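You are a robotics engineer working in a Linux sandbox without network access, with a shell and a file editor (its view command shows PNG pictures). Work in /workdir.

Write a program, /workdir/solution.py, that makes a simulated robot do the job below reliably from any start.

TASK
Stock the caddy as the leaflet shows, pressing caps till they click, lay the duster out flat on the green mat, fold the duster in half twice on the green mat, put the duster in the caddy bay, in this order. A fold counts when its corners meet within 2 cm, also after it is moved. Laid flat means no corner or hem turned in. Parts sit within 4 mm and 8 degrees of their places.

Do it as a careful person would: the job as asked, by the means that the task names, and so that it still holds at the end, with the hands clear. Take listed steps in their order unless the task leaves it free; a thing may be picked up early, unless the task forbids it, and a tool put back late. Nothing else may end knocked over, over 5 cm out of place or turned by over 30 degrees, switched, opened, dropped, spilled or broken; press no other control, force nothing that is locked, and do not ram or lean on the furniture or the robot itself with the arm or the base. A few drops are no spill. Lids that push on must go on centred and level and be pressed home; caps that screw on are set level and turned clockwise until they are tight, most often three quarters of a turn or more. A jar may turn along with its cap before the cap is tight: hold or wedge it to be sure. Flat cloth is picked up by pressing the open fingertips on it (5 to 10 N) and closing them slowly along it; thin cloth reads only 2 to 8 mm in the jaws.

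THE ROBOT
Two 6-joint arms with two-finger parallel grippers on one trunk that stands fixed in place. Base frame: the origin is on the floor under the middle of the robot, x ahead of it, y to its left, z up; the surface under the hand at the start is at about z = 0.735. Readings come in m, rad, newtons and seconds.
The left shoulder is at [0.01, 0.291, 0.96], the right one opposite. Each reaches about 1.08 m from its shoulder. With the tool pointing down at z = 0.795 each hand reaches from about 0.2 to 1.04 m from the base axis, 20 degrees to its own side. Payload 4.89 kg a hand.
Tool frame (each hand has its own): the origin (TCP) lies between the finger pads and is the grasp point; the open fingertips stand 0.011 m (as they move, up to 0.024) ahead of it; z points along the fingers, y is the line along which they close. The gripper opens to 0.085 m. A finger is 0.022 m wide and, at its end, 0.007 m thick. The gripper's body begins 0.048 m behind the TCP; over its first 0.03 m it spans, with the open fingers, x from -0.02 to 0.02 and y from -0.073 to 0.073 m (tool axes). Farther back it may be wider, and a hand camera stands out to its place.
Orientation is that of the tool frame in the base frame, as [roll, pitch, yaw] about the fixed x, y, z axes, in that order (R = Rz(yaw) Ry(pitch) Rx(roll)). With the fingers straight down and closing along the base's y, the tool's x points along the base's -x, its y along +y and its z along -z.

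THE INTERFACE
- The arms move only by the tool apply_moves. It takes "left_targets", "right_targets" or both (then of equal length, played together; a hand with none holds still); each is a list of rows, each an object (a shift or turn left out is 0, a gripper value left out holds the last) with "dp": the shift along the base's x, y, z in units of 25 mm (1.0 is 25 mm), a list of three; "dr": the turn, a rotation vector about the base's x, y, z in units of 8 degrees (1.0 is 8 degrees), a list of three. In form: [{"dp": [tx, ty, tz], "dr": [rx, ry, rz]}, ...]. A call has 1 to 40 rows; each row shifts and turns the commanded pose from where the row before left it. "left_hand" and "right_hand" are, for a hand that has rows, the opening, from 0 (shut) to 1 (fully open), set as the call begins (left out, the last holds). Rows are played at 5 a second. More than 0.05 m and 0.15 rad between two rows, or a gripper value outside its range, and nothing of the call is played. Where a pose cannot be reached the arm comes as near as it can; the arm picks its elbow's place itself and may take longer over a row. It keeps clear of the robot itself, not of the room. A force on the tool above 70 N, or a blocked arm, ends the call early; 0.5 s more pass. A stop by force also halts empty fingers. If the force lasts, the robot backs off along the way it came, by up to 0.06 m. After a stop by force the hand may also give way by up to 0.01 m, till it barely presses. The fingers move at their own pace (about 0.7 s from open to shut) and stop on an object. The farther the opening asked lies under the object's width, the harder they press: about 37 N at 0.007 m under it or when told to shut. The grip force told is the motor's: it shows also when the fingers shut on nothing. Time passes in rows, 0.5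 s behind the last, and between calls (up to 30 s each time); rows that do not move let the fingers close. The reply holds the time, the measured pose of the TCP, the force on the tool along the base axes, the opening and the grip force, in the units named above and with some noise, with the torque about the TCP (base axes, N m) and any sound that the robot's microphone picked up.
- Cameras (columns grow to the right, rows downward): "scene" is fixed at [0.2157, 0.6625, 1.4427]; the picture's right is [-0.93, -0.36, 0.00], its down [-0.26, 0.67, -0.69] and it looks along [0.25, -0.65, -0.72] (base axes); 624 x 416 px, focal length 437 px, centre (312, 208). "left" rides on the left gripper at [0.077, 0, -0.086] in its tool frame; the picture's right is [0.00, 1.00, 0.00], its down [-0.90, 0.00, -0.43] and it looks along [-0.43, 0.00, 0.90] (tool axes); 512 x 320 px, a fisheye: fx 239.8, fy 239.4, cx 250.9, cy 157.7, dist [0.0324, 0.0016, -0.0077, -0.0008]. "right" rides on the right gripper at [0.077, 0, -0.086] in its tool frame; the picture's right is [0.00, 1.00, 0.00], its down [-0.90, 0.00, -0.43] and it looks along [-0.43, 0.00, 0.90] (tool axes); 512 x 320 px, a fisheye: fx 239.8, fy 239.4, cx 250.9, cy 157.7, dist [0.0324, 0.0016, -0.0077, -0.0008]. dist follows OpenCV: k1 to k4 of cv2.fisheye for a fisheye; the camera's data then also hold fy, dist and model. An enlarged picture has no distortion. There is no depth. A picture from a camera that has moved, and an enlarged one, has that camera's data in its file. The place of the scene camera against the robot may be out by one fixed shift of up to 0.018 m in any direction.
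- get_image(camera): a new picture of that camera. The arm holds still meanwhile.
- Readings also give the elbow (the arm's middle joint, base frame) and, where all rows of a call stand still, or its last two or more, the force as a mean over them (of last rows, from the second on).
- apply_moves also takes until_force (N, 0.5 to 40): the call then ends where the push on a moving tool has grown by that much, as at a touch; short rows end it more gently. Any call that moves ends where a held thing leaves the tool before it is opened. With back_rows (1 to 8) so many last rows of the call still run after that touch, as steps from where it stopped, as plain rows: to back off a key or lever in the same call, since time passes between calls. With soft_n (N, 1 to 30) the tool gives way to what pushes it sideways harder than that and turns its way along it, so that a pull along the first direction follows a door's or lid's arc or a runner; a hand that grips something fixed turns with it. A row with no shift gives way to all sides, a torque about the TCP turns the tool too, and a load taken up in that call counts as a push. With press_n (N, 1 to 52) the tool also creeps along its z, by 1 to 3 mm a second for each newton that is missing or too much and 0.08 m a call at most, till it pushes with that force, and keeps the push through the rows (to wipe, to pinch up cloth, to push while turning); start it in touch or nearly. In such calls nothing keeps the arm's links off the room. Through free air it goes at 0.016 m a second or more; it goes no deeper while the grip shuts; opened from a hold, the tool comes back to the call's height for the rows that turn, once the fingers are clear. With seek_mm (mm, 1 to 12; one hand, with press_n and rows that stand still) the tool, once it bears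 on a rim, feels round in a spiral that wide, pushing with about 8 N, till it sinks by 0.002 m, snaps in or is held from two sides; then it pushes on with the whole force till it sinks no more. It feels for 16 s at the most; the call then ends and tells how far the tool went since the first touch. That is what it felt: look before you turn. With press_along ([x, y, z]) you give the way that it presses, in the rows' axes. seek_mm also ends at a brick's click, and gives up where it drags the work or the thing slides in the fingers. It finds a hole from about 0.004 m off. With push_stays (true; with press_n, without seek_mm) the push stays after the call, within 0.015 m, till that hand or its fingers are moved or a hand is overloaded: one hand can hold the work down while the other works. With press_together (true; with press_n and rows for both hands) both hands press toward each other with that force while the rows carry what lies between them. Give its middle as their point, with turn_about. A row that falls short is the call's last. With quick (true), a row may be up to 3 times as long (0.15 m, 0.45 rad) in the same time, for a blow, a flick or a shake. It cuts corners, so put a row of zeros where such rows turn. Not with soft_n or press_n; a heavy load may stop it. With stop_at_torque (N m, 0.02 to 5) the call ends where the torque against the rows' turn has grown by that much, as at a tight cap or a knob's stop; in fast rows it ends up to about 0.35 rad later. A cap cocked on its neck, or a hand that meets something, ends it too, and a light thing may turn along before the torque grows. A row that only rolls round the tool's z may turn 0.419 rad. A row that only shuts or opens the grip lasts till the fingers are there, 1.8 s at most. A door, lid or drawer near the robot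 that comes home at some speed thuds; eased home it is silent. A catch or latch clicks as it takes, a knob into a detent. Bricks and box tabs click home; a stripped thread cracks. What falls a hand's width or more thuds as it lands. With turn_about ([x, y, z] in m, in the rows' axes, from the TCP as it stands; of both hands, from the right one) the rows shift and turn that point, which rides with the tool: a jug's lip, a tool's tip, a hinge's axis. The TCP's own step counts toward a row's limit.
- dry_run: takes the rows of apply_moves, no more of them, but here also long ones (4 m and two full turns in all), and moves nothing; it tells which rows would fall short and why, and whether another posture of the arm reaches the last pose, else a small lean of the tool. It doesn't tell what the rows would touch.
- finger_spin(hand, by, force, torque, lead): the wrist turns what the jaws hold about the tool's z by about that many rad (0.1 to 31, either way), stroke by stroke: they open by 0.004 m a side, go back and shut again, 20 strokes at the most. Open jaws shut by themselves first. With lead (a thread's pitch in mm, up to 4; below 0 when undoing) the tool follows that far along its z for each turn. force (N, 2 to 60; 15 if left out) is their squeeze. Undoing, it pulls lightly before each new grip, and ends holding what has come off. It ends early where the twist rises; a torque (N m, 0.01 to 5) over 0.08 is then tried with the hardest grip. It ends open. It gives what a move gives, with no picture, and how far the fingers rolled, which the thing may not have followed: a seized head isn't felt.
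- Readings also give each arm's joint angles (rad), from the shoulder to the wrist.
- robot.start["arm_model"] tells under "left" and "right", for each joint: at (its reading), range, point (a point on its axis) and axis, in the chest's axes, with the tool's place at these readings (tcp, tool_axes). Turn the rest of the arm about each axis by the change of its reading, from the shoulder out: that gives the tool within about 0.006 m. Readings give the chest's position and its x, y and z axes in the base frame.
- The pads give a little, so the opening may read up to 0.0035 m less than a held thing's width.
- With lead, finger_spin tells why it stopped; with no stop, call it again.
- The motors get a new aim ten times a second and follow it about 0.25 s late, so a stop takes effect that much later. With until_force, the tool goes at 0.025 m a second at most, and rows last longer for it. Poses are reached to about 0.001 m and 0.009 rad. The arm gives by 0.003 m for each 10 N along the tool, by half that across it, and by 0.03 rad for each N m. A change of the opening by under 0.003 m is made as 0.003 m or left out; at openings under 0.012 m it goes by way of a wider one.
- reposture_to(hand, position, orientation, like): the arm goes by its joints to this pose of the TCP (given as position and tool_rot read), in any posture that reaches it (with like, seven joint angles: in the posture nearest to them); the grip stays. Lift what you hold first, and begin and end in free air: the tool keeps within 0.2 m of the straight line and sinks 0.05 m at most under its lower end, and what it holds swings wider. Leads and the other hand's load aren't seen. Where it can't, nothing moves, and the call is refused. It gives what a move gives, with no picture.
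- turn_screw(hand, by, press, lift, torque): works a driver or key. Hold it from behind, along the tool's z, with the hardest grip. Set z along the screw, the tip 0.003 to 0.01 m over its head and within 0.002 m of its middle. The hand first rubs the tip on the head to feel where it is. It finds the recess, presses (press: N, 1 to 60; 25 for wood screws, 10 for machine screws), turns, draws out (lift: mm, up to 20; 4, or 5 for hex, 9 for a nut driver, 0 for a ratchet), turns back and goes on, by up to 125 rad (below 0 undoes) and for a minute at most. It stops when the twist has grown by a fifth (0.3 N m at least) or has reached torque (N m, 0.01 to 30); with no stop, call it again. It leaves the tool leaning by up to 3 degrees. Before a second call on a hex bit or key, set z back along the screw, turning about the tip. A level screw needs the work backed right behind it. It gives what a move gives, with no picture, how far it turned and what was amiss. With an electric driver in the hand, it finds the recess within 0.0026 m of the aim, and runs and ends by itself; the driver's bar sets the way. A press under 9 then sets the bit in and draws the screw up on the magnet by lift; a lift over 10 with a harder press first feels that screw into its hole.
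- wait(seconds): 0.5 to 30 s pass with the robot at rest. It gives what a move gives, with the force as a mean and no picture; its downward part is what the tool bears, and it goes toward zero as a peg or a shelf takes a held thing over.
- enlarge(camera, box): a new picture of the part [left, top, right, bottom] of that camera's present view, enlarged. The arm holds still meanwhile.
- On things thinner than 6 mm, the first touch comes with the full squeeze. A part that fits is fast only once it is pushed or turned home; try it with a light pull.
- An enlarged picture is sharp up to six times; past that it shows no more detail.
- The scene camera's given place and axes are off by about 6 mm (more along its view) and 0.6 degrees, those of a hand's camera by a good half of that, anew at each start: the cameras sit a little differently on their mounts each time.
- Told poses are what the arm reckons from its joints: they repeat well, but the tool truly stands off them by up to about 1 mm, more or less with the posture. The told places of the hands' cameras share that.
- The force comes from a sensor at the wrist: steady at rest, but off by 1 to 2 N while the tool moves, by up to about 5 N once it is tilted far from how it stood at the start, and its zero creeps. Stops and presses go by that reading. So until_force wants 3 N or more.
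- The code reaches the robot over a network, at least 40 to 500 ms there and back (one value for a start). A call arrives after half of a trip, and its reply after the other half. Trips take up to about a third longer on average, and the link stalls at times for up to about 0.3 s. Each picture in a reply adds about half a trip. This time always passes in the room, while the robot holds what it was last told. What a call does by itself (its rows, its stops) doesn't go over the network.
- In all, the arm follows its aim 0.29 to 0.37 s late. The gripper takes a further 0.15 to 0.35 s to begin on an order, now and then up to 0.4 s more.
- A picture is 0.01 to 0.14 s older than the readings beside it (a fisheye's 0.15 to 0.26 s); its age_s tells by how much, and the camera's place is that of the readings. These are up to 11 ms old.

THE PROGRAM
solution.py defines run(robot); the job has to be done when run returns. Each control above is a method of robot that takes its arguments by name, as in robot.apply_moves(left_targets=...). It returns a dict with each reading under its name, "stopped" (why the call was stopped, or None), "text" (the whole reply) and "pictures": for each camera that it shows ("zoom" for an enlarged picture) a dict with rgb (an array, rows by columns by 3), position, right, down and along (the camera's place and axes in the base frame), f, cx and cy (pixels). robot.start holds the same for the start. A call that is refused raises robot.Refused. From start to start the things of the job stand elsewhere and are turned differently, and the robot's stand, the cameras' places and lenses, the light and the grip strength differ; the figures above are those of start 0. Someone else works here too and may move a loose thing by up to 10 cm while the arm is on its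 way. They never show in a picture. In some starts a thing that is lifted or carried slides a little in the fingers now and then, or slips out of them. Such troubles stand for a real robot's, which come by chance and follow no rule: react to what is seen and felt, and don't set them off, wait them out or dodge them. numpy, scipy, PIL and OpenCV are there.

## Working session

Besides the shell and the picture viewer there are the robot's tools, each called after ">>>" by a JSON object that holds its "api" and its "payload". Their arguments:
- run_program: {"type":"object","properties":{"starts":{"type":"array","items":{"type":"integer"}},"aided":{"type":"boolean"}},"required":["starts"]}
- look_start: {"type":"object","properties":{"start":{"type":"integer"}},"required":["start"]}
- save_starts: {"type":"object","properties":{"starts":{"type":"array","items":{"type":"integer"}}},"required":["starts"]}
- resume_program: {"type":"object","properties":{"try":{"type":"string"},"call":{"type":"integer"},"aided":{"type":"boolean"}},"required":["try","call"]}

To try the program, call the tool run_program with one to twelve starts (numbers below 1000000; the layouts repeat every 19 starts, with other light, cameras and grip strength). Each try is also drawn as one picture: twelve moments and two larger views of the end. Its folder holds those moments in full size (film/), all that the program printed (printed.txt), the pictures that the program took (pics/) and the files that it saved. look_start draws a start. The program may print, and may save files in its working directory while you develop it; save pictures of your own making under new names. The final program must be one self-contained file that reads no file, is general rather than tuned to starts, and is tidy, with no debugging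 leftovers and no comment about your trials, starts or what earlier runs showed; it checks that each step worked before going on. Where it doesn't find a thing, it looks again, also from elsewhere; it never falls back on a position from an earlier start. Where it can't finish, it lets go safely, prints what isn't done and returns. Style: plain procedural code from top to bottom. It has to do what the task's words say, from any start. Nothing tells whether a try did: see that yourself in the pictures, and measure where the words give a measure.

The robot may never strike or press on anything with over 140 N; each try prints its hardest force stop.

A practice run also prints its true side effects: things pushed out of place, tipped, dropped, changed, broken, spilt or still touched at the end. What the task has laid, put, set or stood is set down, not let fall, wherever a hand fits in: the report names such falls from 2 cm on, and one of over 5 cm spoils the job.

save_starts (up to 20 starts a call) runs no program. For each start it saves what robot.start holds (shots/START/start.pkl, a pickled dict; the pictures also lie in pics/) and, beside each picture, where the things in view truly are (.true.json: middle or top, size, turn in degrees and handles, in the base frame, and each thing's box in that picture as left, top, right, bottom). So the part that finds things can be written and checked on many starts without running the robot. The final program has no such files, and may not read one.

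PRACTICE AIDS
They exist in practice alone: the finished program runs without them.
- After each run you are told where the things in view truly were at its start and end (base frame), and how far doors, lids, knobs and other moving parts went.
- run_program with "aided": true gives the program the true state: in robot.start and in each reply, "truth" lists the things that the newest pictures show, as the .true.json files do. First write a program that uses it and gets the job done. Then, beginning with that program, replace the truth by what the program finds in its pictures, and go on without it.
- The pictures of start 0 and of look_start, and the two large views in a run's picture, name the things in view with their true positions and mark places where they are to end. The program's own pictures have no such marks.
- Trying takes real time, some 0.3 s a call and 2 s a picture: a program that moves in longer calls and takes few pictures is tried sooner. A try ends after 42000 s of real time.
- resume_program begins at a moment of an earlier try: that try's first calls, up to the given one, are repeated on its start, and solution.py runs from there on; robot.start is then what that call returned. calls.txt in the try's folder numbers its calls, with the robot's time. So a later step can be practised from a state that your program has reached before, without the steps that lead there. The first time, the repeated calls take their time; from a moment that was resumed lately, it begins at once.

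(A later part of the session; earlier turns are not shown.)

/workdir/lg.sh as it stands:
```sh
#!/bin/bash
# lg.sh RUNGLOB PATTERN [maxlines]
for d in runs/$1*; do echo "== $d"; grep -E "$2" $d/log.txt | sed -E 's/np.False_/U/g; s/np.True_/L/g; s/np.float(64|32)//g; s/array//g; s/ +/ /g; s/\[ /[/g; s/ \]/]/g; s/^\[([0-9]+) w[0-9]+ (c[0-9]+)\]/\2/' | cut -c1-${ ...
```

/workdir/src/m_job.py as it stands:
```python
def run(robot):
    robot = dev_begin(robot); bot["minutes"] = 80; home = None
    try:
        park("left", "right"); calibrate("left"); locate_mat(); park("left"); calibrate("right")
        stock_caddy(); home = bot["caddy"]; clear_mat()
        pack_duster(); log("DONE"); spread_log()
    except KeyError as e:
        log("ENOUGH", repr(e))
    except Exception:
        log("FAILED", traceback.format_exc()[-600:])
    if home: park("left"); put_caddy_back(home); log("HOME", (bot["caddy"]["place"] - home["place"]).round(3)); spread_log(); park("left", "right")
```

>>> {"api": "run_program", "payload": {"starts": [34,52,38,39,40,41,61,63,65,68,70,75], "aided": true}}

```text
start 34: the program ran to its end; ended at 1703 s after 1104 calls; force stops 0; side effects: none; picture: runs/066_start34/film.png
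truly, at the start (base frame, m): cleaning caddy middle [0.554, -0.035, 0.749], turned 65.0 degrees; cleaner bottle middle [0.503, -0.372, 0.779], turned 90.0 degrees; swab tube middle [0.669, -0.415, 0.77], turned 64.0 degrees; dusting brush middle [0.461, -0.317, 0.775], turned 146.0 degrees; air blower middle [0.444, -0.248, 0.787], turned -83.0 degrees; bottle cap middle [0.675, -0.221, 0.747], turned -176.0 degrees; tube cap middle [0.771, -0.16, 0.745], turned 12.0 degrees; brush cap middle [0.562, -0.463, 0.749], turned 28.0 degrees; duster middle [0.839, -0.075, 0.754], its own corners [[0.751, -0.135, 0.741], [0.757, -0.052, 0.742], [0.9, -0.083, 0.756], [0.885, -0.158, 0.736]], 20% lying open; green mat top [0.58, 0.242, 0.737], turned -84.0 degrees; caddy bay top [0.576, -0.045, 0.742], turned 65.0 degrees; leaflet middle [0.921, 0.24, 0.868], turned -84.0 degrees; red tape gun middle [0.514, 0.551, 0.764], turned 16.0 degrees; channel knob middle [0.613, -0.458, 0.745], turned 96.0 degrees; radio housing middle [0.718, -0.497, 0.795], turned -84.0 degrees; short antenna middle [0.78, -0.419, 0.784], turned 96.0 degrees
truly, at the end (base frame, m): cleaning caddy middle [0.559, -0.07, 0.748], turned 88.0 degrees; cleaner bottle middle [0.456, -0.141, 0.785], turned 98.0 degrees; swab tube middle [0.457, -0.092, 0.776], turned 166.0 degrees; dusting brush middle [0.459, -0.048, 0.781], turned -97.0 degrees; air blower middle [0.46, 0.001, 0.793], turned -3.0 degrees; bottle cap middle [0.456, -0.141, 0.826], turned 161.0 degrees; tube cap middle [0.457, -0.092, 0.807], turned 22.0 degrees; brush cap middle [0.459, -0.048, 0.807], turned 7.0 degrees; duster middle [0.566, -0.084, 0.746], its own corners [[0.646, -0.016, 0.748], [0.611, -0.046, 0.744], [0.624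, -0.008, 0.744], [0.649, -0.017, 0.742]], 28% lying open; green mat top [0.58, 0.242, 0.737], turned -84.0 degrees; caddy bay top [0.583, -0.071, 0.741], turned 88.0 degrees; red tape gun middle [0.514, 0.551, 0.764], turned 16.0 degrees; channel knob middle [0.613, -0.458, 0.745], turned 96.0 degrees; volume knob middle [0.593, -0.541, 0.743], turned 96.0 degrees; radio housing middle [0.718, -0.497, 0.795], turned -84.0 degrees; spares carton right wall middle [0.476, 0.764, 0.74], turned to 2.0 degrees (shut 90.0, open 0.0)
truly, parts that move: spares carton right wall turns from 90 (shut) to 0 (open) degrees: 2 at the start, 2 to 2 on the way, 2 at the end; spares carton right bottom flap turns from 90 (shut) to 0 (open) degrees: -0 at the start, -0 to -0 on the way, -0 at the end; spares carton back wall turns from 90 (shut) to 0 (open) degrees: 178 at the start, 178 to 178 on the way, 178 at the end; spares carton back bottom flap turns from 90 (shut) to 0 (open) degrees: 0 at the start, 0 to 0 on the way, 0 at the end; spares carton right top flap turns from 90 (shut) to 0 (open) degrees: -0 at the start, -0 to -0 on the way, -0 at the end; spares carton back top flap turns from 90 (shut) to 0 (open) degrees: 0 at the start, 0 to 0 on the way, 0 at the end

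start 52: the program ran to its end; ended at 1650 s after 959 calls; force stops 0; side effects: none; picture: runs/066_start52/film.png
truly, at the start (base frame, m): cleaning caddy middle [0.534, 0.063, 0.749], turned 19.0 degrees; cleaner bottle middle [0.713, -0.251, 0.779], turned -138.0 degrees; swab tube middle [0.533, -0.123, 0.77], turned -13.0 degrees; dusting brush middle [0.603, -0.288, 0.775], turned 60.0 degrees; air blower middle [0.459, -0.228, 0.787], turned -78.0 degrees; bottle cap middle [0.647, -0.16, 0.747], turned -66.0 degrees; tube cap middle [0.443, -0.14, 0.745], turned -32.0 degrees; brush cap middle [0.673, -0.327, 0.749], turned -81.0 degrees; duster middle [0.798, -0.026, 0.752], its own corners [[0.732, -0.074, 0.736], [0.708, 0.011, 0.744], [0.853, -0.033, 0.736], [0.829, -0.119, 0.736]], 24% lying open; green mat top [0.603, 0.316, 0.737], turned -88.0 degrees; caddy bay top [0.542, 0.04, 0.742], turned 19.0 degrees; radio housing middle [0.679, -0.433, 0.795], turned -88.0 degrees; short antenna middle [0.747, -0.361, 0.784], turned 92.0 degrees; channel knob middle [0.578, -0.385, 0.745], turned 92.0 degrees; antenna holder middle [0.747, -0.361, 0.747], turned -88.0 degrees; leaflet middle [0.931, 0.306, 0.868], turned -90.0 degrees
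truly, at the end (base frame, m): cleaning caddy middle [0.535, 0.063, 0.75], turned 19.0 degrees; cleaner bottle middle [0.432, 0.133, 0.787], turned -30.0 degrees; swab tube middle [0.477, 0.149, 0.778], turned -92.0 degrees; dusting brush middle [0.519, 0.164, 0.784], turned 78.0 degrees; air blower middle [0.566, 0.18, 0.796], turned -67.0 degrees; bottle cap middle [0.431, 0.132, 0.828], turned -56.0 degrees; tube cap middle [0.477, 0.149, 0.81], turned -56.0 degrees; brush cap middle [0.519, 0.164, 0.81], turned 3.0 degrees; duster middle [0.577, 0.283, 0.738], its own corners [[0.436, 0.127, 0.738], [0.424, 0.418, 0.738], [0.716, 0.441, 0.738], [0.719, 0.159, 0.74]], 99% lying open; green mat top [0.603, 0.316, 0.737], turned -88.0 degrees; caddy bay top [0.543, 0.04, 0.743], turned 19.0 degrees; red tape gun middle [0.564, 0.629, 0.764], turned 12.0 degrees; volume knob middle [0.55, -0.466, 0.743], turned 92.0 degrees; radio housing middle [0.679, -0.433, 0.795], turned -88.0 degrees; channel knob middle [0.578, -0.385, 0.745], turned 92.0 degrees; short antenna middle [0.747, -0.361, 0.784], turned 92.0 degrees
truly, parts that move: spares carton right bottom flap turns from 90 (shut) to 0 (open) degrees: -0 at the start, -0 to -0 on the way, -0 at the end; spares carton right top flap turns from 90 (shut) to 0 (open) degrees: -0 at the start, -0 to -0 on the way, -0 at the end; spares carton right wall turns from 90 (shut) to 0 (open) degrees: 2 at the start, 2 to 2 on the way, 2 at the end; spares carton back top flap turns from 90 (shut) to 0 (open) degrees: 0 at the start, 0 to 0 on the way, 0 at the end; spares carton back bottom flap turns from 90 (shut) to 0 (open) degrees: 0 at the start, 0 to 0 on the way, 0 at the end; spares carton back wall turns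 from 90 (shut) to 0 (open) degrees: 178 at the start, 178 to 178 on the way, 178 at the end

start 38: the program ran to its end; ended at 1582 s after 921 calls; force stops 0; side effects: none; picture: runs/066_start38/film.png
truly, at the start (base frame, m): cleaning caddy middle [0.417, -0.156, 0.748], turned -88.0 degrees; cleaner bottle middle [0.706, -0.31, 0.779], turned -120.0 degrees; swab tube middle [0.391, -0.35, 0.77], turned -94.0 degrees; dusting brush middle [0.513, -0.306, 0.775], turned -5.0 degrees; air blower middle [0.398, -0.481, 0.787], turned 50.0 degrees; bottle cap middle [0.591, -0.359, 0.747], turned 0.0 degrees; tube cap middle [0.521, -0.357, 0.745], turned -156.0 degrees; brush cap middle [0.323, -0.324, 0.749], turned 140.0 degrees; duster middle [0.694, -0.178, 0.755], its own corners [[0.612, -0.231, 0.739], [0.607, -0.146, 0.741], [0.744, -0.201, 0.755], [0.746, -0.27, 0.736]], 21% lying open; green mat top [0.458, 0.171, 0.737], turned -86.0 degrees; caddy bay top [0.393, -0.156, 0.741], turned -88.0 degrees; short antenna middle [0.628, -0.499, 0.784], turned 94.0 degrees; radio housing middle [0.563, -0.574, 0.795], turned -86.0 degrees; antenna holder middle [0.628, -0.499, 0.747], turned -86.0 degrees; leaflet middle [0.796, 0.153, 0.868], turned -86.0 degrees; channel knob middle [0.46, -0.531, 0.745], turned 94.0 degrees
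truly, at the end (base frame, m): cleaning caddy middle [0.417, -0.157, 0.748], turned -88.0 degrees; cleaner bottle middle [0.514, -0.079, 0.785], turned -77.0 degrees; swab tube middle [0.516, -0.127, 0.776], turned -12.0 degrees; dusting brush middle [0.518, -0.171, 0.781], turned 161.0 degrees; air blower middle [0.52, -0.221, 0.793], turned 174.0 degrees; bottle cap middle [0.514, -0.079, 0.826], turned 98.0 degrees; tube cap middle [0.516, -0.127, 0.807], turned -156.0 degrees; brush cap middle [0.518, -0.171, 0.807], turned 110.0 degrees; duster middle [0.52, 0.171, 0.747], its own corners [[0.536, 0.159, 0.739], [0.538, 0.25, 0.741], [0.341, 0.18, 0.75], [0.468, 0.143, 0.759]], 45% lying open; green mat top [0.458, 0.171, 0.737], turned -86.0 degrees; caddy bay top [0.392, -0.158, 0.741], turned -88.0 degrees; red tape gun middle [0.407, 0.482, 0.764], turned 14.0 degrees; radio housing middle [0.563, -0.574, 0.795], turned -86.0 degrees; short antenna middle [0.628, -0.499, 0.784], turned 94.0 degrees; channel knob middle [0.46, -0.531, 0.745], turned 94.0 degrees; spares carton right top flap middle [0.468, 0.703, 0.74], turned to -0.0 degrees (shut 90.0, open 0.0)
truly, parts that move: spares carton right top flap turns from 90 (shut) to 0 (open) degrees: -0 at the start, -0 to -0 on the way, -0 at the end; spares carton back top flap turns from 90 (shut) to 0 (open) degrees: 0 at the start, 0 to 0 on the way, 0 at the end; spares carton right wall turns from 90 (shut) to 0 (open) degrees: 2 at the start, 2 to 2 on the way, 2 at the end; spares carton back wall turns from 90 (shut) to 0 (open) degrees: 178 at the start, 178 to 178 on the way, 178 at the end; spares carton right bottom flap turns from 90 (shut) to 0 (open) degrees: -0 at the start, -0 to -0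 on the way, -0 at the end

start 39: the program ran to its end; ended at 1641 s after 885 calls; force stops 0; side effects: none; picture: runs/066_start39/film.png
truly, at the start (base frame, m): cleaning caddy middle [0.565, -0.132, 0.748], turned -87.0 degrees; cleaner bottle middle [0.499, -0.41, 0.779], turned -176.0 degrees; swab tube middle [0.617, -0.461, 0.77], turned 43.0 degrees; dusting brush middle [0.84, -0.267, 0.775], turned -11.0 degrees; air blower middle [0.647, -0.348, 0.787], turned -141.0 degrees; bottle cap middle [0.498, -0.324, 0.747], turned 63.0 degrees; tube cap middle [0.708, -0.272, 0.745], turned 56.0 degrees; brush cap middle [0.674, -0.422, 0.749], turned -103.0 degrees; duster middle [0.831, -0.123, 0.755], its own corners [[0.77, -0.166, 0.736], [0.747, -0.094, 0.756], [0.919, -0.096, 0.736], [0.895, -0.179, 0.743]], 23% lying open; green mat top [0.624, 0.196, 0.737], turned -87.0 degrees; caddy bay top [0.541, -0.134, 0.741], turned -87.0 degrees; radio housing middle [0.717, -0.55, 0.795], turned -87.0 degrees; short antenna middle [0.784, -0.477, 0.784], turned 93.0 degrees; channel knob middle [0.615, -0.505, 0.745], turned 93.0 degrees; volume knob middle [0.589, -0.587, 0.743], turned 93.0 degrees; antenna holder middle [0.784, -0.477, 0.747], turned -87.0 degrees
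truly, at the end (base frame, m): cleaning caddy middle [0.565, -0.134, 0.748], turned -87.0 degrees; cleaner bottle middle [0.662, -0.055, 0.785], turned -31.0 degrees; swab tube middle [0.665, -0.103, 0.776], turned 75.0 degrees; dusting brush middle [0.667, -0.147, 0.781], turned 58.0 degrees; air blower middle [0.67, -0.197, 0.793], turned -42.0 degrees; bottle cap middle [0.662, -0.055, 0.826], turned 93.0 degrees; tube cap middle [0.665, -0.103, 0.807], turned 34.0 degrees; brush cap middle [0.667, -0.147, 0.807], turned 140.0 degrees; duster middle [0.655, 0.143, 0.745], its own corners [[0.685, 0.104, 0.765], [0.6, -0.001, 0.738], [0.479, 0.206, 0.738], [0.694, 0.281, 0.754]], 64% lying open; green mat top [0.624, 0.196, 0.737], turned -87.0 degrees; caddy bay top [0.541, -0.135, 0.741], turned -87.0 degrees; red tape gun middle [0.578, 0.508, 0.764], turned 13.0 degrees; spares carton right bottom flap middle [0.463, 0.718, 0.74], turned to -0.0 degrees (shut 90.0, open 0.0); spares carton back bottom flap middle [0.457, 0.753, 0.747], turned to 0.0 degrees (shut 90.0, open 0.0); channel knob middle [0.615, -0.505, 0.745], turned 93.0 degrees; spares carton right wall middle [0.553, 0.723, 0.74], turned to 2.0 degrees (shut 90.0, open 0.0)
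truly, parts that move: spares carton right bottom flap turns from 90 (shut) to 0 (open) degrees: -0 at the start, -0 to -0 on the way, -0 at the end; spares carton back bottom flap turns from 90 (shut) to 0 (open) degrees: 0 at the start, 0 to 0 on the way, 0 at the end; spares carton right wall turns from 90 (shut) to 0 (open) degrees: 2 at the start, 2 to 2 on the way, 2 at the end; spares carton back wall turns from 90 (shut) to 0 (open) degrees: 178 at the start, 178 to 178 on the way, 178 at the end; spares carton right top flap turns from 90 (shut) to 0 (open) degrees: -0 at the start, -0 to -0 on the way, -0 at the end; spares carton back top flap turns from 90 (shut) to 0 (open) degrees: 0 at the start, 0 to 0 on the way, 0 at the end

start 40: the program ran to its end; ended at 1624 s after 948 calls; force stops 0; side effects: none; picture: runs/066_start40/film.png
truly, at the start (base frame, m): cleaning caddy middle [0.475, -0.072, 0.749], turned 140.0 degrees; cleaner bottle middle [0.577, -0.262, 0.779], turned 0.0 degrees; swab tube middle [0.833, -0.131, 0.77], turned 77.0 degrees; dusting brush middle [0.528, -0.29, 0.775], turned 178.0 degrees; air blower middle [0.412, -0.404, 0.787], turned 27.0 degrees; bottle cap middle [0.669, -0.326, 0.747], turned -144.0 degrees; tube cap middle [0.627, -0.388, 0.745], turned 21.0 degrees; brush cap middle [0.844, -0.256, 0.749], turned -104.0 degrees; duster middle [0.736, -0.087, 0.755], its own corners [[0.677, -0.132, 0.736], [0.651, -0.062, 0.756], [0.822, -0.056, 0.736], [0.803, -0.14, 0.743]], 23% lying open; green mat top [0.515, 0.222, 0.737], turned -85.0 degrees; caddy bay top [0.49, -0.053, 0.742], turned 140.0 degrees; short antenna middle [0.704, -0.443, 0.784], turned 95.0 degrees; radio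 housing middle [0.641, -0.519, 0.795], turned -85.0 degrees; leaflet middle [0.847, 0.241, 0.868], turned -86.0 degrees; antenna holder middle [0.704, -0.443, 0.747], turned -85.0 degrees; channel knob middle [0.537, -0.479, 0.745], turned 95.0 degrees
truly, at the end (base frame, m): cleaning caddy middle [0.474, -0.072, 0.749], turned 140.0 degrees; cleaner bottle middle [0.466, -0.196, 0.785], turned 83.0 degrees; swab tube middle [0.429, -0.166, 0.776], turned -99.0 degrees; dusting brush middle [0.395, -0.138, 0.781], turned 138.0 degrees; air blower middle [0.357, -0.107, 0.793], turned 6.0 degrees; bottle cap middle [0.466, -0.197, 0.826], turned -100.0 degrees; tube cap middle [0.429, -0.166, 0.807], turned -39.0 degrees; brush cap middle [0.395, -0.138, 0.807], turned 155.0 degrees; duster middle [0.546, 0.177, 0.742], its own corners [[0.437, 0.042, 0.739], [0.384, 0.291, 0.759], [0.67, 0.33, 0.738], [0.658, 0.072, 0.738]], 83% lying open; green mat top [0.515, 0.222, 0.737], turned -85.0 degrees; caddy bay top [0.489, -0.053, 0.743], turned 140.0 degrees; red tape gun middle [0.455, 0.532, 0.764], turned 15.0 degrees; radio housing middle [0.641, -0.519, 0.795], turned -85.0 degrees; channel knob middle [0.537, -0.479, 0.745], turned 95.0 degrees; volume knob middle [0.515, -0.561, 0.743], turned 95.0 degrees; spares carton right wall middle [0.42, 0.745, 0.74], turned to 2.0 degrees (shut 90.0, open 0.0)
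truly, parts that move: spares carton right wall turns from 90 (shut) to 0 (open) degrees: 2 at the start, 2 to 2 on the way, 2 at the end; spares carton right top flap turns from 90 (shut) to 0 (open) degrees: -0 at the start, -0 to -0 on the way, -0 at the end; spares carton back wall turns from 90 (shut) to 0 (open) degrees: 178 at the start, 178 to 178 on the way, 178 at the end; spares carton right bottom flap turns from 90 (shut) to 0 (open) degrees: -0 at the start, -0 to -0 on the way, -0 at the end; spares carton back top flap turns from 90 (shut) to 0 (open) degrees: 0 at the start, 0 to 0 on the way, 0 at the end

start 41: the program ran to its end; ended at 1606 s after 908 calls; force stops 0; side effects: none; picture: runs/066_start41/film.png
truly, at the start (base frame, m): cleaning caddy middle [0.483, -0.076, 0.749], turned -8.0 degrees; cleaner bottle middle [0.679, -0.267, 0.779], turned 90.0 degrees; swab tube middle [0.621, -0.363, 0.77], turned -79.0 degrees; dusting brush middle [0.394, -0.436, 0.775], turned -48.0 degrees; air blower middle [0.46, -0.406, 0.787], turned -134.0 degrees; bottle cap middle [0.475, -0.286, 0.747], turned 101.0 degrees; tube cap middle [0.686, -0.358, 0.745], turned 106.0 degrees; brush cap middle [0.829, -0.255, 0.749], turned -89.0 degrees; duster middle [0.73, -0.116, 0.755], its own corners [[0.672, -0.162, 0.736], [0.645, -0.092, 0.756], [0.816, -0.084, 0.736], [0.798, -0.168, 0.743]], 23% lying open; green mat top [0.505, 0.19, 0.737], turned -84.0 degrees; caddy bay top [0.48, -0.101, 0.742], turned -8.0 degrees; radio housing middle [0.641, -0.549, 0.795], turned -84.0 degrees; short antenna middle [0.703, -0.472, 0.784], turned 96.0 degrees; channel knob middle [0.536, -0.51, 0.745], turned 96.0 degrees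; antenna holder middle [0.703, -0.472, 0.747], turned -84.0 degrees; leaflet middle [0.844, 0.206, 0.868], turned -83.0 degrees
truly, at the end (base frame, m): cleaning caddy middle [0.482, -0.153, 0.748], turned 64.0 degrees; cleaner bottle middle [0.359, -0.175, 0.785], turned -173.0 degrees; swab tube middle [0.38, -0.131, 0.776], turned -11.0 degrees; dusting brush middle [0.4, -0.092, 0.781], turned 32.0 degrees; air blower middle [0.422, -0.047, 0.793], turned -53.0 degrees; bottle cap middle [0.359, -0.175, 0.826], turned 117.0 degrees; tube cap middle [0.38, -0.131, 0.807], turned -164.0 degrees; brush cap middle [0.4, -0.092, 0.807], turned -51.0 degrees; duster middle [0.564, 0.18, 0.741], its own corners [[0.443, 0.023, 0.738], [0.428, 0.31, 0.738], [0.594, 0.319, 0.773], [0.629, 0.079, 0.74]], 75% lying open; green mat top [0.505, 0.19, 0.737], turned -84.0 degrees; caddy bay top [0.504, -0.164, 0.741], turned 64.0 degrees; red tape gun middle [0.441, 0.499, 0.764], turned 16.0 degrees; channel knob middle [0.536, -0.51, 0.745], turned 96.0 degrees; radio housing middle [0.641, -0.549, 0.795], turned -84.0 degrees; spares carton right top flap middle [0.493, 0.722, 0.74], turned to -0.0 degrees (shut 90.0, open 0.0); spares carton back wall middle [0.4, 0.747, 0.747], turned to 178.0 degrees (shut 90.0, open 0.0)
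truly, parts that move: spares carton right top flap turns from 90 (shut) to 0 (open) degrees: -0 at the start, -0 to -0 on the way, -0 at the end; spares carton back wall turns from 90 (shut) to 0 (open) degrees: 178 at the start, 178 to 178 on the way, 178 at the end; spares carton back top flap turns from 90 (shut) to 0 (open) degrees: 0 at the start, 0 to 0 on the way, 0 at the end; spares carton right bottom flap turns from 90 (shut) to 0 (open) degrees: -0 at the start, -0 to -0 on the way, -0 at the end; spares carton right wall turns from 90 (shut) to 0 (open) degrees: 2 at the start, 2 to 2 on the way, 2 at the end

start 61: the program ran to its end; ended at 1745 s after 1034 calls; force stops 0; side effects: none; picture: runs/066_start61/film.png
truly, at the start (base frame, m): cleaning caddy middle [0.434, -0.035, 0.749], turned 15.0 degrees; cleaner bottle middle [0.686, -0.258, 0.779], turned 174.0 degrees; swab tube middle [0.332, -0.275, 0.77], turned -112.0 degrees; dusting brush middle [0.371, -0.35, 0.775], turned -29.0 degrees; air blower middle [0.32, -0.519, 0.787], turned 99.0 degrees; bottle cap middle [0.538, -0.222, 0.747], turned 150.0 degrees; tube cap middle [0.356, -0.423, 0.745], turned 83.0 degrees; brush cap middle [0.609, -0.357, 0.749], turned -76.0 degrees; duster middle [0.669, -0.2, 0.757], its own corners [[0.614, -0.227, 0.736], [0.59, -0.154, 0.736], [0.736, -0.223, 0.748], [0.76, -0.273, 0.748]], 20% lying open; green mat top [0.465, 0.179, 0.737], turned -89.0 degrees; caddy bay top [0.44, -0.059, 0.742], turned 15.0 degrees; short antenna middle [0.6, -0.499, 0.784], turned 91.0 degrees; radio housing middle [0.531, -0.57, 0.795], turned -89.0 degrees; antenna holder middle [0.6, -0.499, 0.747], turned -89.0 degrees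; leaflet middle [0.794, 0.158, 0.868], turned -89.0 degrees; channel knob middle [0.43, -0.522, 0.745], turned 91.0 degrees
truly, at the end (base frame, m): cleaning caddy middle [0.414, -0.138, 0.748], turned 77.0 degrees; cleaner bottle middle [0.3, -0.188, 0.785], turned 122.0 degrees; swab tube middle [0.31, -0.141, 0.776], turned 20.0 degrees; dusting brush middle [0.32, -0.098, 0.781], turned 61.0 degrees; air blower middle [0.331, -0.05, 0.793], turned -136.0 degrees; bottle cap middle [0.3, -0.188, 0.826], turned 115.0 degrees; tube cap middle [0.31, -0.141, 0.807], turned -139.0 degrees; brush cap middle [0.32, -0.098, 0.807], turned 92.0 degrees; duster middle [0.533, 0.147, 0.743], its own corners [[0.596, 0.269, 0.76], [0.445, 0.267, 0.749], [0.39, 0.007, 0.744], [0.586, 0.043, 0.74]], 65% lying open; green mat top [0.465, 0.179, 0.737], turned -89.0 degrees; caddy bay top [0.438, -0.144, 0.741], turned 77.0 degrees; radio housing middle [0.531, -0.57, 0.795], turned -89.0 degrees; red tape gun middle [0.429, 0.493, 0.764], turned 11.0 degrees; short antenna middle [0.6, -0.499, 0.784], turned 91.0 degrees; channel knob middle [0.43, -0.522, 0.745], turned 91.0 degrees; spares carton right top flap middle [0.501, 0.71, 0.74], turned to -0.0 degrees (shut 90.0, open 0.0)
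truly, parts that move: spares carton right top flap turns from 90 (shut) to 0 (open) degrees: -0 at the start, -0 to -0 on the way, -0 at the end; spares carton right wall turns from 90 (shut) to 0 (open) degrees: 2 at the start, 2 to 2 on the way, 2 at the end; spares carton back wall turns from 90 (shut) to 0 (open) degrees: 178 at the start, 178 to 178 on the way, 178 at the end; spares carton back top flap turns from 90 (shut) to 0 (open) degrees: 0 at the start, 0 to 0 on the way, 0 at the end

start 63: the program ran to its end; ended at 366 s after 301 calls; force stops 0; side effects: none; picture: runs/066_start63/film.png
truly, at the start (base frame, m): cleaning caddy middle [0.45, 0.02, 0.749], turned 1.0 degrees; cleaner bottle middle [0.683, -0.187, 0.779], turned 134.0 degrees; swab tube middle [0.416, -0.159, 0.77], turned -113.0 degrees; dusting brush middle [0.42, -0.247, 0.775], turned 179.0 degrees; air blower middle [0.491, -0.188, 0.787], turned -41.0 degrees; bottle cap middle [0.605, -0.207, 0.747], turned 1.0 degrees; tube cap middle [0.619, -0.076, 0.745], turned 112.0 degrees; brush cap middle [0.729, -0.095, 0.749], turned 32.0 degrees; duster middle [0.709, 0.032, 0.755], its own corners [[0.651, -0.014, 0.736], [0.624, 0.056, 0.756], [0.795, 0.064, 0.736], [0.777, -0.02, 0.743]], 23% lying open; green mat top [0.484, 0.338, 0.737], turned -84.0 degrees; caddy bay top [0.45, -0.005, 0.742], turned 1.0 degrees; leaflet middle [0.825, 0.335, 0.868], turned -84.0 degrees; short antenna middle [0.683, -0.324, 0.784], turned 96.0 degrees; radio housing middle [0.621, -0.401, 0.795], turned -84.0 degrees; channel knob middle [0.516, -0.363, 0.745], turned 96.0 degrees; antenna holder middle [0.683, -0.324, 0.747], turned -84.0 degrees
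truly, at the end (base frame, m): cleaning caddy middle [0.45, 0.02, 0.749], turned 2.0 degrees; cleaner bottle middle [0.374, 0.119, 0.787], turned 80.0 degrees; swab tube middle [0.422, 0.12, 0.777], turned 137.0 degrees; dusting brush middle [0.466, 0.121, 0.782], turned 172.0 degrees; air blower middle [0.491, -0.188, 0.787], turned -41.0 degrees; bottle cap middle [0.374, 0.119, 0.828], turned 40.0 degrees; tube cap middle [0.422, 0.12, 0.809], turned 71.0 degrees; brush cap middle [0.478, 0.24, 0.751], turned -90.0 degrees; duster middle [0.709, 0.032, 0.755], its own corners [[0.651, -0.014, 0.736], [0.624, 0.056, 0.756], [0.795, 0.064, 0.736], [0.777, -0.02, 0.743]], 23% lying open; green mat top [0.484, 0.338, 0.737], turned -84.0 degrees; caddy bay top [0.451, -0.004, 0.742], turned 2.0 degrees; red tape gun middle [0.419, 0.647, 0.764], turned 16.0 degrees; leaflet middle [0.825, 0.335, 0.868], turned -84.0 degrees

start 65: the program ran to its end; ended at 1779 s after 1148 calls; force stops 0; side effects: none; picture: runs/066_start65/film.png
truly, at the start (base frame, m): cleaning caddy middle [0.427, 0.073, 0.749], turned -13.0 degrees; cleaner bottle middle [0.548, -0.149, 0.779], turned -127.0 degrees; swab tube middle [0.617, -0.165, 0.77], turned -22.0 degrees; dusting brush middle [0.503, -0.336, 0.775], turned 158.0 degrees; air blower middle [0.398, -0.262, 0.787], turned -16.0 degrees; bottle cap middle [0.714, -0.2, 0.747], turned -107.0 degrees; tube cap middle [0.316, -0.268, 0.745], turned -72.0 degrees; brush cap middle [0.557, -0.217, 0.749], turned 40.0 degrees; duster middle [0.69, -0.027, 0.755], its own corners [[0.627, -0.066, 0.736], [0.608, 0.007, 0.756], [0.779, -0.004, 0.736], [0.751, -0.086, 0.743]], 23% lying open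; green mat top [0.502, 0.304, 0.737], turned -90.0 degrees; caddy bay top [0.422, 0.05, 0.742], turned -13.0 degrees; leaflet middle [0.832, 0.282, 0.868], turned -92.0 degrees; short antenna middle [0.622, -0.377, 0.784], turned 90.0 degrees; radio housing middle [0.552, -0.447, 0.795], turned -90.0 degrees; antenna holder middle [0.622, -0.377, 0.747], turned -90.0 degrees; channel knob middle [0.452, -0.396, 0.745], turned 90.0 degrees
truly, at the end (base frame, m): cleaning caddy middle [0.426, 0.071, 0.749], turned -13.0 degrees; cleaner bottle middle [0.376, 0.186, 0.788], turned -42.0 degrees; swab tube middle [0.423, 0.175, 0.778], turned -37.0 degrees; dusting brush middle [0.466, 0.165, 0.784], turned 151.0 degrees; air blower middle [0.515, 0.153, 0.796], turned -33.0 degrees; bottle cap middle [0.376, 0.185, 0.828], turned -113.0 degrees; tube cap middle [0.423, 0.175, 0.81], turned -102.0 degrees; brush cap middle [0.466, 0.165, 0.81], turned -77.0 degrees; duster middle [0.419, 0.069, 0.748], its own corners [[0.476, 0.009, 0.748], [0.491, -0.01, 0.742], [0.491, -0.009, 0.749], [0.448, 0.01, 0.758]], 27% lying open; green mat top [0.502, 0.304, 0.737], turned -90.0 degrees; caddy bay top [0.42, 0.047, 0.742], turned -13.0 degrees; radio housing middle [0.552, -0.447, 0.795], turned -90.0 degrees; red tape gun middle [0.474, 0.618, 0.764], turned 10.0 degrees; channel knob middle [0.452, -0.396, 0.745], turned 90.0 degrees; short antenna middle [0.622, -0.377, 0.784], turned 90.0 degrees; volume knob middle [0.421, -0.476, 0.743], turned 90.0 degrees
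truly, parts that move: spares carton right wall turns from 90 (shut) to 0 (open) degrees: 2 at the start, 2 to 2 on the way, 2 at the end; spares carton right top flap turns from 90 (shut) to 0 (open) degrees: -0 at the start, -0 to -0 on the way, -0 at the end; spares carton right bottom flap turns from 90 (shut) to 0 (open) degrees: -0 at the start, -0 to -0 on the way, -0 at the end; spares carton back top flap turns from 90 (shut) to 0 (open) degrees: 0 at the start, 0 to 0 on the way, 0 at the end; spares carton back bottom flap turns from 90 (shut) to 0 (open) degrees: 0 at the start, 0 to 0 on the way, 0 at the end

start 68: the program ran to its end; ended at 1705 s after 1000 calls; force stops 0; side effects: none; picture: runs/066_start68/film.png
truly, at the start (base frame, m): cleaning caddy middle [0.452, 0.062, 0.749], turned -106.0 degrees; cleaner bottle middle [0.529, -0.115, 0.779], turned 40.0 degrees; swab tube middle [0.666, -0.192, 0.77], turned -98.0 degrees; dusting brush middle [0.401, -0.302, 0.775], turned 24.0 degrees; air blower middle [0.541, -0.282, 0.787], turned -162.0 degrees; bottle cap middle [0.403, -0.122, 0.747], turned -128.0 degrees; tube cap middle [0.336, -0.199, 0.745], turned 25.0 degrees; brush cap middle [0.763, -0.317, 0.749], turned -132.0 degrees; duster middle [0.693, -0.084, 0.755], its own corners [[0.641, -0.099, 0.736], [0.617, -0.038, 0.736], [0.718, -0.108, 0.784], [0.728, -0.184, 0.736]], 20% lying open; green mat top [0.537, 0.274, 0.737], turned -93.0 degrees; caddy bay top [0.428, 0.069, 0.742], turned -106.0 degrees; short antenna middle [0.62, -0.413, 0.784], turned 87.0 degrees; antenna holder middle [0.62, -0.413, 0.747], turned -93.0 degrees; radio housing middle [0.546, -0.478, 0.795], turned -93.0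 degrees; leaflet middle [0.874, 0.237, 0.868], turned -94.0 degrees; channel knob middle [0.449, -0.422, 0.745], turned 87.0 degrees
truly, at the end (base frame, m): cleaning caddy middle [0.45, 0.063, 0.75], turned -106.0 degrees; cleaner bottle middle [0.567, 0.105, 0.788], turned 39.0 degrees; swab tube middle [0.554, 0.06, 0.778], turned -76.0 degrees; dusting brush middle [0.542, 0.018, 0.782], turned 99.0 degrees; air blower middle [0.528, -0.031, 0.793], turned -90.0 degrees; bottle cap middle [0.566, 0.105, 0.828], turned -143.0 degrees; tube cap middle [0.554, 0.06, 0.809], turned -44.0 degrees; brush cap middle [0.542, 0.017, 0.808], turned -143.0 degrees; duster middle [0.558, 0.233, 0.739], its own corners [[0.398, 0.36, 0.742], [0.674, 0.385, 0.738], [0.63, 0.169, 0.74], [0.447, 0.089, 0.737]], 92% lying open; green mat top [0.537, 0.274, 0.737], turned -93.0 degrees; caddy bay top [0.426, 0.07, 0.743], turned -106.0 degrees; radio housing middle [0.546, -0.478, 0.795], turned -93.0 degrees; red tape gun middle [0.525, 0.589, 0.764], turned 7.0 degrees; channel knob middle [0.449, -0.422, 0.745], turned 87.0 degrees; short antenna middle [0.62, -0.413, 0.784], turned 87.0 degrees; volume knob middle [0.415, -0.5, 0.743], turned 87.0 degrees
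truly, parts that move: spares carton right bottom flap turns from 90 (shut) to 0 (open) degrees: -0 at the start, -0 to -0 on the way, -0 at the end; spares carton right wall turns from 90 (shut) to 0 (open) degrees: 2 at the start, 2 to 2 on the way, 2 at the end; spares carton back bottom flap turns from 90 (shut) to 0 (open) degrees: 0 at the start, 0 to 0 on the way, 0 at the end; spares carton back wall turns from 90 (shut) to 0 (open) degrees: 178 at the start, 178 to 178 on the way, 178 at the end; spares carton right top flap turns from 90 (shut) to 0 (open) degrees: -0 at the start, -0 to -0 on the way, -0 at the end; spares carton back top flap turns from 90 (shut) to 0 (open) degrees: 0 at the start, 0 to 0 on the way, 0 at the end

start 70: the program ran to its end; ended at 1485 s after 898 calls; force stops 0; side effects: none; picture: runs/066_start70/film.png
truly, at the start (base frame, m): cleaning caddy middle [0.543, 0.019, 0.749], turned -172.0 degrees; cleaner bottle middle [0.684, -0.173, 0.779], turned -92.0 degrees; swab tube middle [0.467, -0.287, 0.77], turned -89.0 degrees; dusting brush middle [0.835, -0.236, 0.775], turned 44.0 degrees; air blower middle [0.563, -0.196, 0.787], turned 171.0 degrees; bottle cap middle [0.6, -0.303, 0.747], turned -79.0 degrees; tube cap middle [0.436, -0.193, 0.745], turned -112.0 degrees; brush cap middle [0.824, -0.129, 0.749], turned 153.0 degrees; duster middle [0.834, -0.021, 0.755], its own corners [[0.775, -0.066, 0.736], [0.749, 0.004, 0.756], [0.92, 0.01, 0.736], [0.901, -0.074, 0.743]], 23% lying open; green mat top [0.612, 0.288, 0.737], turned -84.0 degrees; caddy bay top [0.54, 0.043, 0.742], turned -172.0 degrees; leaflet middle [0.953, 0.281, 0.868], turned -84.0 degrees; red tape gun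 middle [0.551, 0.597, 0.764], turned 16.0 degrees; channel knob middle [0.636, -0.413, 0.745], turned 96.0 degrees; radio housing middle [0.74, -0.453, 0.795], turned -84.0 degrees; short antenna middle [0.803, -0.377, 0.784], turned 96.0 degrees
truly, at the end (base frame, m): cleaning caddy middle [0.543, 0.019, 0.749], turned -172.0 degrees; cleaner bottle middle [0.63, -0.071, 0.785], turned -75.0 degrees; swab tube middle [0.583, -0.078, 0.776], turned -88.0 degrees; dusting brush middle [0.54, -0.083, 0.781], turned 50.0 degrees; air blower middle [0.49, -0.091, 0.793], turned 168.0 degrees; bottle cap middle [0.63, -0.072, 0.826], turned -46.0 degrees; tube cap middle [0.583, -0.078, 0.807], turned 156.0 degrees; brush cap middle [0.54, -0.084, 0.807], turned -75.0 degrees; duster middle [0.614, 0.294, 0.746], its own corners [[0.74, 0.156, 0.738], [0.695, 0.395, 0.756], [0.513, 0.419, 0.738], [0.465, 0.198, 0.765]], 71% lying open; green mat top [0.612, 0.288, 0.737], turned -84.0 degrees; caddy bay top [0.54, 0.043, 0.742], turned -172.0 degrees; red tape gun middle [0.551, 0.597, 0.764], turned 16.0 degrees; volume knob middle [0.614, -0.496, 0.743], turned 96.0 degrees; channel knob middle [0.636, -0.413, 0.745], turned 96.0 degrees; radio housing middle [0.74, -0.453, 0.795], turned -84.0 degrees; spares carton right bottom flap middle [0.427, 0.802, 0.74], turned to -0.0 degrees (shut 90.0, open 0.0)
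truly, parts that move: spares carton right bottom flap turns from 90 (shut) to 0 (open) degrees: -0 at the start, -0 to -0 on the way, -0 at the end; spares carton right wall turns from 90 (shut) to 0 (open) degrees: 2 at the start, 2 to 2 on the way, 2 at the end; spares carton back bottom flap turns from 90 (shut) to 0 (open) degrees: 0 at the start, 0 to 0 on the way, 0 at the end; spares carton back wall turns from 90 (shut) to 0 (open) degrees: 178 at the start, 178 to 178 on the way, 178 at the end; spares carton right top flap turns from 90 (shut) to 0 (open) degrees: -0 at the start, -0 to -0 on the way, -0 at the end; spares carton back top flap turns from 90 (shut) to 0 (open) degrees: 0 at the start, 0 to 0 on the way, 0 at the end

start 75: the program ran to its end; ended at 445 s after 352 calls; force stops 0; side effects: none; picture: runs/066_start75/film.png
truly, at the start (base frame, m): cleaning caddy middle [0.57, -0.133, 0.748], turned -93.0 degrees; cleaner bottle middle [0.715, -0.275, 0.779], turned 90.0 degrees; swab tube middle [0.502, -0.428, 0.77], turned -87.0 degrees; dusting brush middle [0.557, -0.375, 0.775], turned 169.0 degrees; air blower middle [0.439, -0.301, 0.787], turned 75.0 degrees; bottle cap middle [0.619, -0.276, 0.747], turned -73.0 degrees; tube cap middle [0.701, -0.411, 0.745], turned -121.0 degrees; brush cap middle [0.628, -0.396, 0.749], turned 127.0 degrees; duster middle [0.822, -0.19, 0.757], its own corners [[0.784, -0.228, 0.736], [0.737, -0.176, 0.743], [0.84, -0.208, 0.796], [0.877, -0.29, 0.736]], 20% lying open; green mat top [0.653, 0.189, 0.737], turned -93.0 degrees; caddy bay top [0.545, -0.132, 0.741], turned -93.0 degrees; radio housing middle [0.672, -0.563, 0.795], turned -93.0 degrees; channel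 knob middle [0.575, -0.508, 0.745], turned 87.0 degrees; short antenna middle [0.745, -0.496, 0.784], turned 87.0 degrees; volume knob middle [0.541, -0.587, 0.743], turned 87.0 degrees; antenna holder middle [0.745, -0.496, 0.747], turned -93.0 degrees
truly, at the end (base frame, m): cleaning caddy middle [0.57, -0.134, 0.748], turned -93.0 degrees; cleaner bottle middle [0.675, -0.066, 0.785], turned 82.0 degrees; swab tube middle [0.672, -0.114, 0.776], turned 8.0 degrees; dusting brush middle [0.668, -0.158, 0.781], turned -94.0 degrees; air blower middle [0.439, -0.301, 0.787], turned 75.0 degrees; bottle cap middle [0.675, -0.066, 0.826], turned -68.0 degrees; tube cap middle [0.672, -0.114, 0.807], turned 19.0 degrees; brush cap middle [0.724, -0.046, 0.749], turned -121.0 degrees; duster middle [0.822, -0.19, 0.757], its own corners [[0.784, -0.228, 0.736], [0.737, -0.176, 0.743], [0.84, -0.208, 0.796], [0.877, -0.29, 0.736]], 20% lying open; green mat top [0.653, 0.189, 0.737], turned -93.0 degrees; caddy bay top [0.545, -0.132, 0.741], turned -93.0 degrees; spares carton right bottom flap middle [0.543, 0.725, 0.74], turned to -0.0 degrees (shut 90.0, open 0.0); red tape gun middle [0.637, 0.504, 0.764], turned 7.0 degrees; spares carton back bottom flap middle [0.541, 0.76, 0.747], turned to 0.0 degrees (shut 90.0, open 0.0); spares carton right wall middle [0.633, 0.72, 0.74], turned to 2.0 degrees (shut 90.0, open 0.0); spares carton back wall middle [0.635, 0.756, 0.747], turned to 178.0 degrees (shut 90.0, open 0.0)
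truly, parts that move: spares carton right bottom flap turns from 90 (shut) to 0 (open) degrees: -0 at the start, -0 to -0 on the way, -0 at the end; spares carton back bottom flap turns from 90 (shut) to 0 (open) degrees: 0 at the start, 0 to 0 on the way, 0 at the end; spares carton right wall turns from 90 (shut) to 0 (open) degrees: 2 at the start, 2 to 2 on the way, 2 at the end; spares carton back wall turns from 90 (shut) to 0 (open) degrees: 178 at the start, 178 to 178 on the way, 178 at the end
```

```bash
cd /workdir; ./steps.sh 066 | cut -c1-900; W=250 ./lg.sh 066 "Error" 2 | grep -v "^==" | sort | uniq -c
```

```text
34: |c418 .19 S0 p0 p99 T.33@461 p0 p36 sp236 L.61@501 |c510 .59 S0 flip p20,20 sp271 |c540 .99 S0 d10 |c554 .99 S0 d10 |c568 .99 S1 STOP578 p23,23 |c611 .5 S2 sR0 |c630 .49 S2 sR0 |c649 .49 S2 sR23 str23 |c686 .25 S0 p26 T.29@706 p40 sp223 L.41@733 p23 sp234 L.31@760 p26 sp186 L.71@787 |c796 .7 S0 flip STOP808 p73,73 sp253 |c826 .98 S0 d12 d10 d8 |c857 .99 S0 d6 d9 d9 |c887 .99 S1 STOP897 p23,23 |c930 .5 S2 sR109 |c949 .49 S2 sR26 str26 |c1001 .26 S3 sR23 |c1042 .3 S0 SPREAD48 t1697 w89m
38: STOP79 STOP432 |c467 .2 S0 p79 T.22@497 p32 sp231 L.41@524 p14 p22 sp182 L.66@564 |c572 .65 S0 flip p83,25 sp262 |c602 .94 S0 flip p25,22 sp239 |c632 .99 S0 d9 w19 |c652 1.0 S0 d6 d10 d5 |c681 1.0 S1 p25,25 |c724 .5 S2 sR22 str25 |c776 .25 S3 sR22 |c806 .25 S0 p36 T.37@836 p25 sp255 L.34@863 p22 sp137 L.46@890 |c898 .45 S0 SPREAD209 t1579 w83m
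39: |c420 .22 S0 p32 T.45@450 p20 sp247 L.43@477 p23 sp211 L.69@504 |c512 .74 S0 flip p23,23 sp264 |c542 1.0 S0 d7 d10 |c565 1.0 S0 d10 |c578 1.0 S1 p23,23 |c621 .5 S2 sR20 str23 |c673 .25 S3 sR23 |c703 .26 S0 p35 T.33@733 p23 sp186 L.26@760 p20 sp175 L.47@787 p23 sp191 L.3@814 p35 p20 sp168 L.63@854 |c862 .65 S0 SPREAD298 t1637 w90m
40: |c414 .22 S0 p29 T.36@444 p23 sp248 L.43@471 p29 sp222 L.65@498 |c506 .66 S0 flip STOP517 p20,20 sp257 |c536 .98 S0 d9 w16 |c556 .99 S1 p23,23 |c599 .5 S2 sR20 str23 |c651 .24 S3 sR23 |c681 .26 S0 p43 T.22@711 |c725 .21 S0 p67 T.22@754 p32 sp186 L.28@781 p23 sp278 L.26@808 p67 sp262 L.31@835 p29 sp318 L.37@862 p20 sp25 L.84@889 |c898 .86 S0 SPREAD370 t1620 w97m
41: |c364 .22 S0 p32 T.37@394 p24 sp258 L.39@421 p24 sp218 L.72@448 |c456 .73 S0 flip p19,24 sp263 |c486 .99 S0 d7 d13 |c508 .99 S0 d14 |c522 .99 S1 p24,24 |c565 .49 S2 sR19 str24 |c617 .25 S3 sR24 |c647 .25 S0 p35 T.34@677 p24 sp175 L.25@704 p24 sp173 L.42@731 p41 p81 sp132 L.28@771 p27 sp136 L.51@798 p27 sp31 L.47@825 p24 sp21 |c856 .75 S0 SPREAD334 t1601 w95m
52: STOP322 |c427 .23 S0 p28 T.37@457 p0 p32 sp15 L.43@507 p23 sp243 L.45@534 p0 p21 sp183 L.58@584 p21 sp307 L.42@611 p23 sp217 L.83@648 |c658 .87 S0 flip p28,21 sp223 |c689 .98 S0 d6 d6 d7 w27 |c724 .99 S0 flip p21,16 |c745 .98 S0 flip p23,21 sp253 |c776 .99 S0 d7 d17 w30 |c806 1.0 S0 d16 w15 |c827 .99 S0 flip p21,23 sp267 |c858 1.01 S0 w15 |c869 1.01 S0 w13 |c880 1.01 S0 flip p23,21 sp266 |c911 1.0 S0 d19 d12 |c935 1.0 S0 SPREAD421 t1645 w82m
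61: |c576 .22 S0 p86 T.37@606 p12 p39 sp228 L.44@646 |c655 .43 S0 flip p27,23 sp266 |c685 .97 S0 w24 |c696 .98 S0 d15 |c711 .99 S1 STOP721 p27,23 |c754 .5 S2 sR20 str27 |c806 .25 S3 sR31 |c836 .26 S0 p39 T.34@866 p31 sp2 L.29@893 p27 sp239 L.48@920 p23 sp313 L.55@947 p27 sp215 L.66@974 |c982 .65 S0 SPREAD334 t1740 w98m
63: STOP301 FAILED301 t366 w11m
65: |c442 .28 S0 p24 T.36@472 p11 p19 sp23 L.4@512 p24 sp211 L.42@539 p24 sp207 L.75@566 |c575 .74 S0 flip p16,24 |c596 .75 S0 flip p16,24 |c617 .74 S0 flip p19,24 sp257 |c647 .96 S0 flip p32,19 sp223 |c677 .98 S0 flip p24,24 sp259 |c707 .99 S0 d18 w16 |c728 .99 S0 d17 d9 |c752 1.0 S0 d15 d7 |c775 1.0 S0 flip STOP786 p24,16 |c796 .96 S0 d22 d11 d6 |c828 .97 S0 d10 w22 |c848 .98 S0 d10 w15 |c868 .98 S0 flip p19,19 sp265 |c898 1.0 S0 d10 d10 |c921 1.0 S0 d5 w11 |c940 1.0 S1 p19,24 |c983 .5 S2 sR0 |c1002 .49 S2 sR0 |c1021 .49 S2 sR24 str24 |c1074 .25 S3 sR24 |c1115 .24 S0 SPREAD50 t1775 w85m
68: |c409 .19 S0 p32 T.36@439 p0 p23 sp228 L.45@479 p21 sp234 L.4@506 p23 sp209 L.81@533 |c542 .82 S0 flip p21,21 sp266 |c572 .99 S0 d10 d10 d6 |c602 .99 S0 d10 w12 |c622 .99 S1 p23,23 |c665 .5 S2 sR21 str23 STOP688 |c697 .37 S0 p23 T.35@717 p23 sp337 L.49@744 p21 sp221 L.71@771 |c779 .72 S0 flip p23,23 sp223 |c809 .99 S0 d10 w14 |c829 .99 S0 d11 w11 |c849 .99 S1 p23,23 |c877 .5 S0 same p27,36 sp26 |c907 .51 S0 p23 T.36@928 STOP938 p0 p23 sp261 L.92@968 |c977 .92 S0 SPREAD373 t1701 w90m
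70: |c383 .36 S0 p36 T.34@414 p0 p19 sp192 L.45@465 p29 sp269 L.64@492 |c501 .65 S0 flip STOP512 p24,19 sp258 |c532 .97 S0 d10 w12 |c552 .98 S1 p24,24 |c595 .5 S2 sR19 str24 |c647 .25 S3 sR19 |c678 .25 S0 p32 T.53@708 p24 sp257 L.39@745 p24 sp155 L.53@774 |c783 .53 S0 p29 T.48@803 p29 sp323 L.48@840 p19 sp207 L.71@867 |c876 .71 S0 SPREAD347 t1480 w84m
75: STOP280 FAILED352 t445 w12m
      1  raise RuntimeError("an arm ran into something")
      1  raise RuntimeError(f"the {name} is not to be found")
      1 RuntimeError: an arm ran into something
      1 RuntimeError: the brush cap is not to be found
      1 c1042 ENOUGH KeyError('enough')
      1 c1115 ENOUGH KeyError('enough')
      1 c856 ENOUGH KeyError('enough')
      1 c862 ENOUGH KeyError('enough')
      1 c876 ENOUGH KeyError('enough')
      2 c898 ENOUGH KeyError('enough')
      1 c935 ENOUGH KeyError('enough')
      1 c977 ENOUGH KeyError('enough')
      1 c982 ENOUGH KeyError('enough')
```

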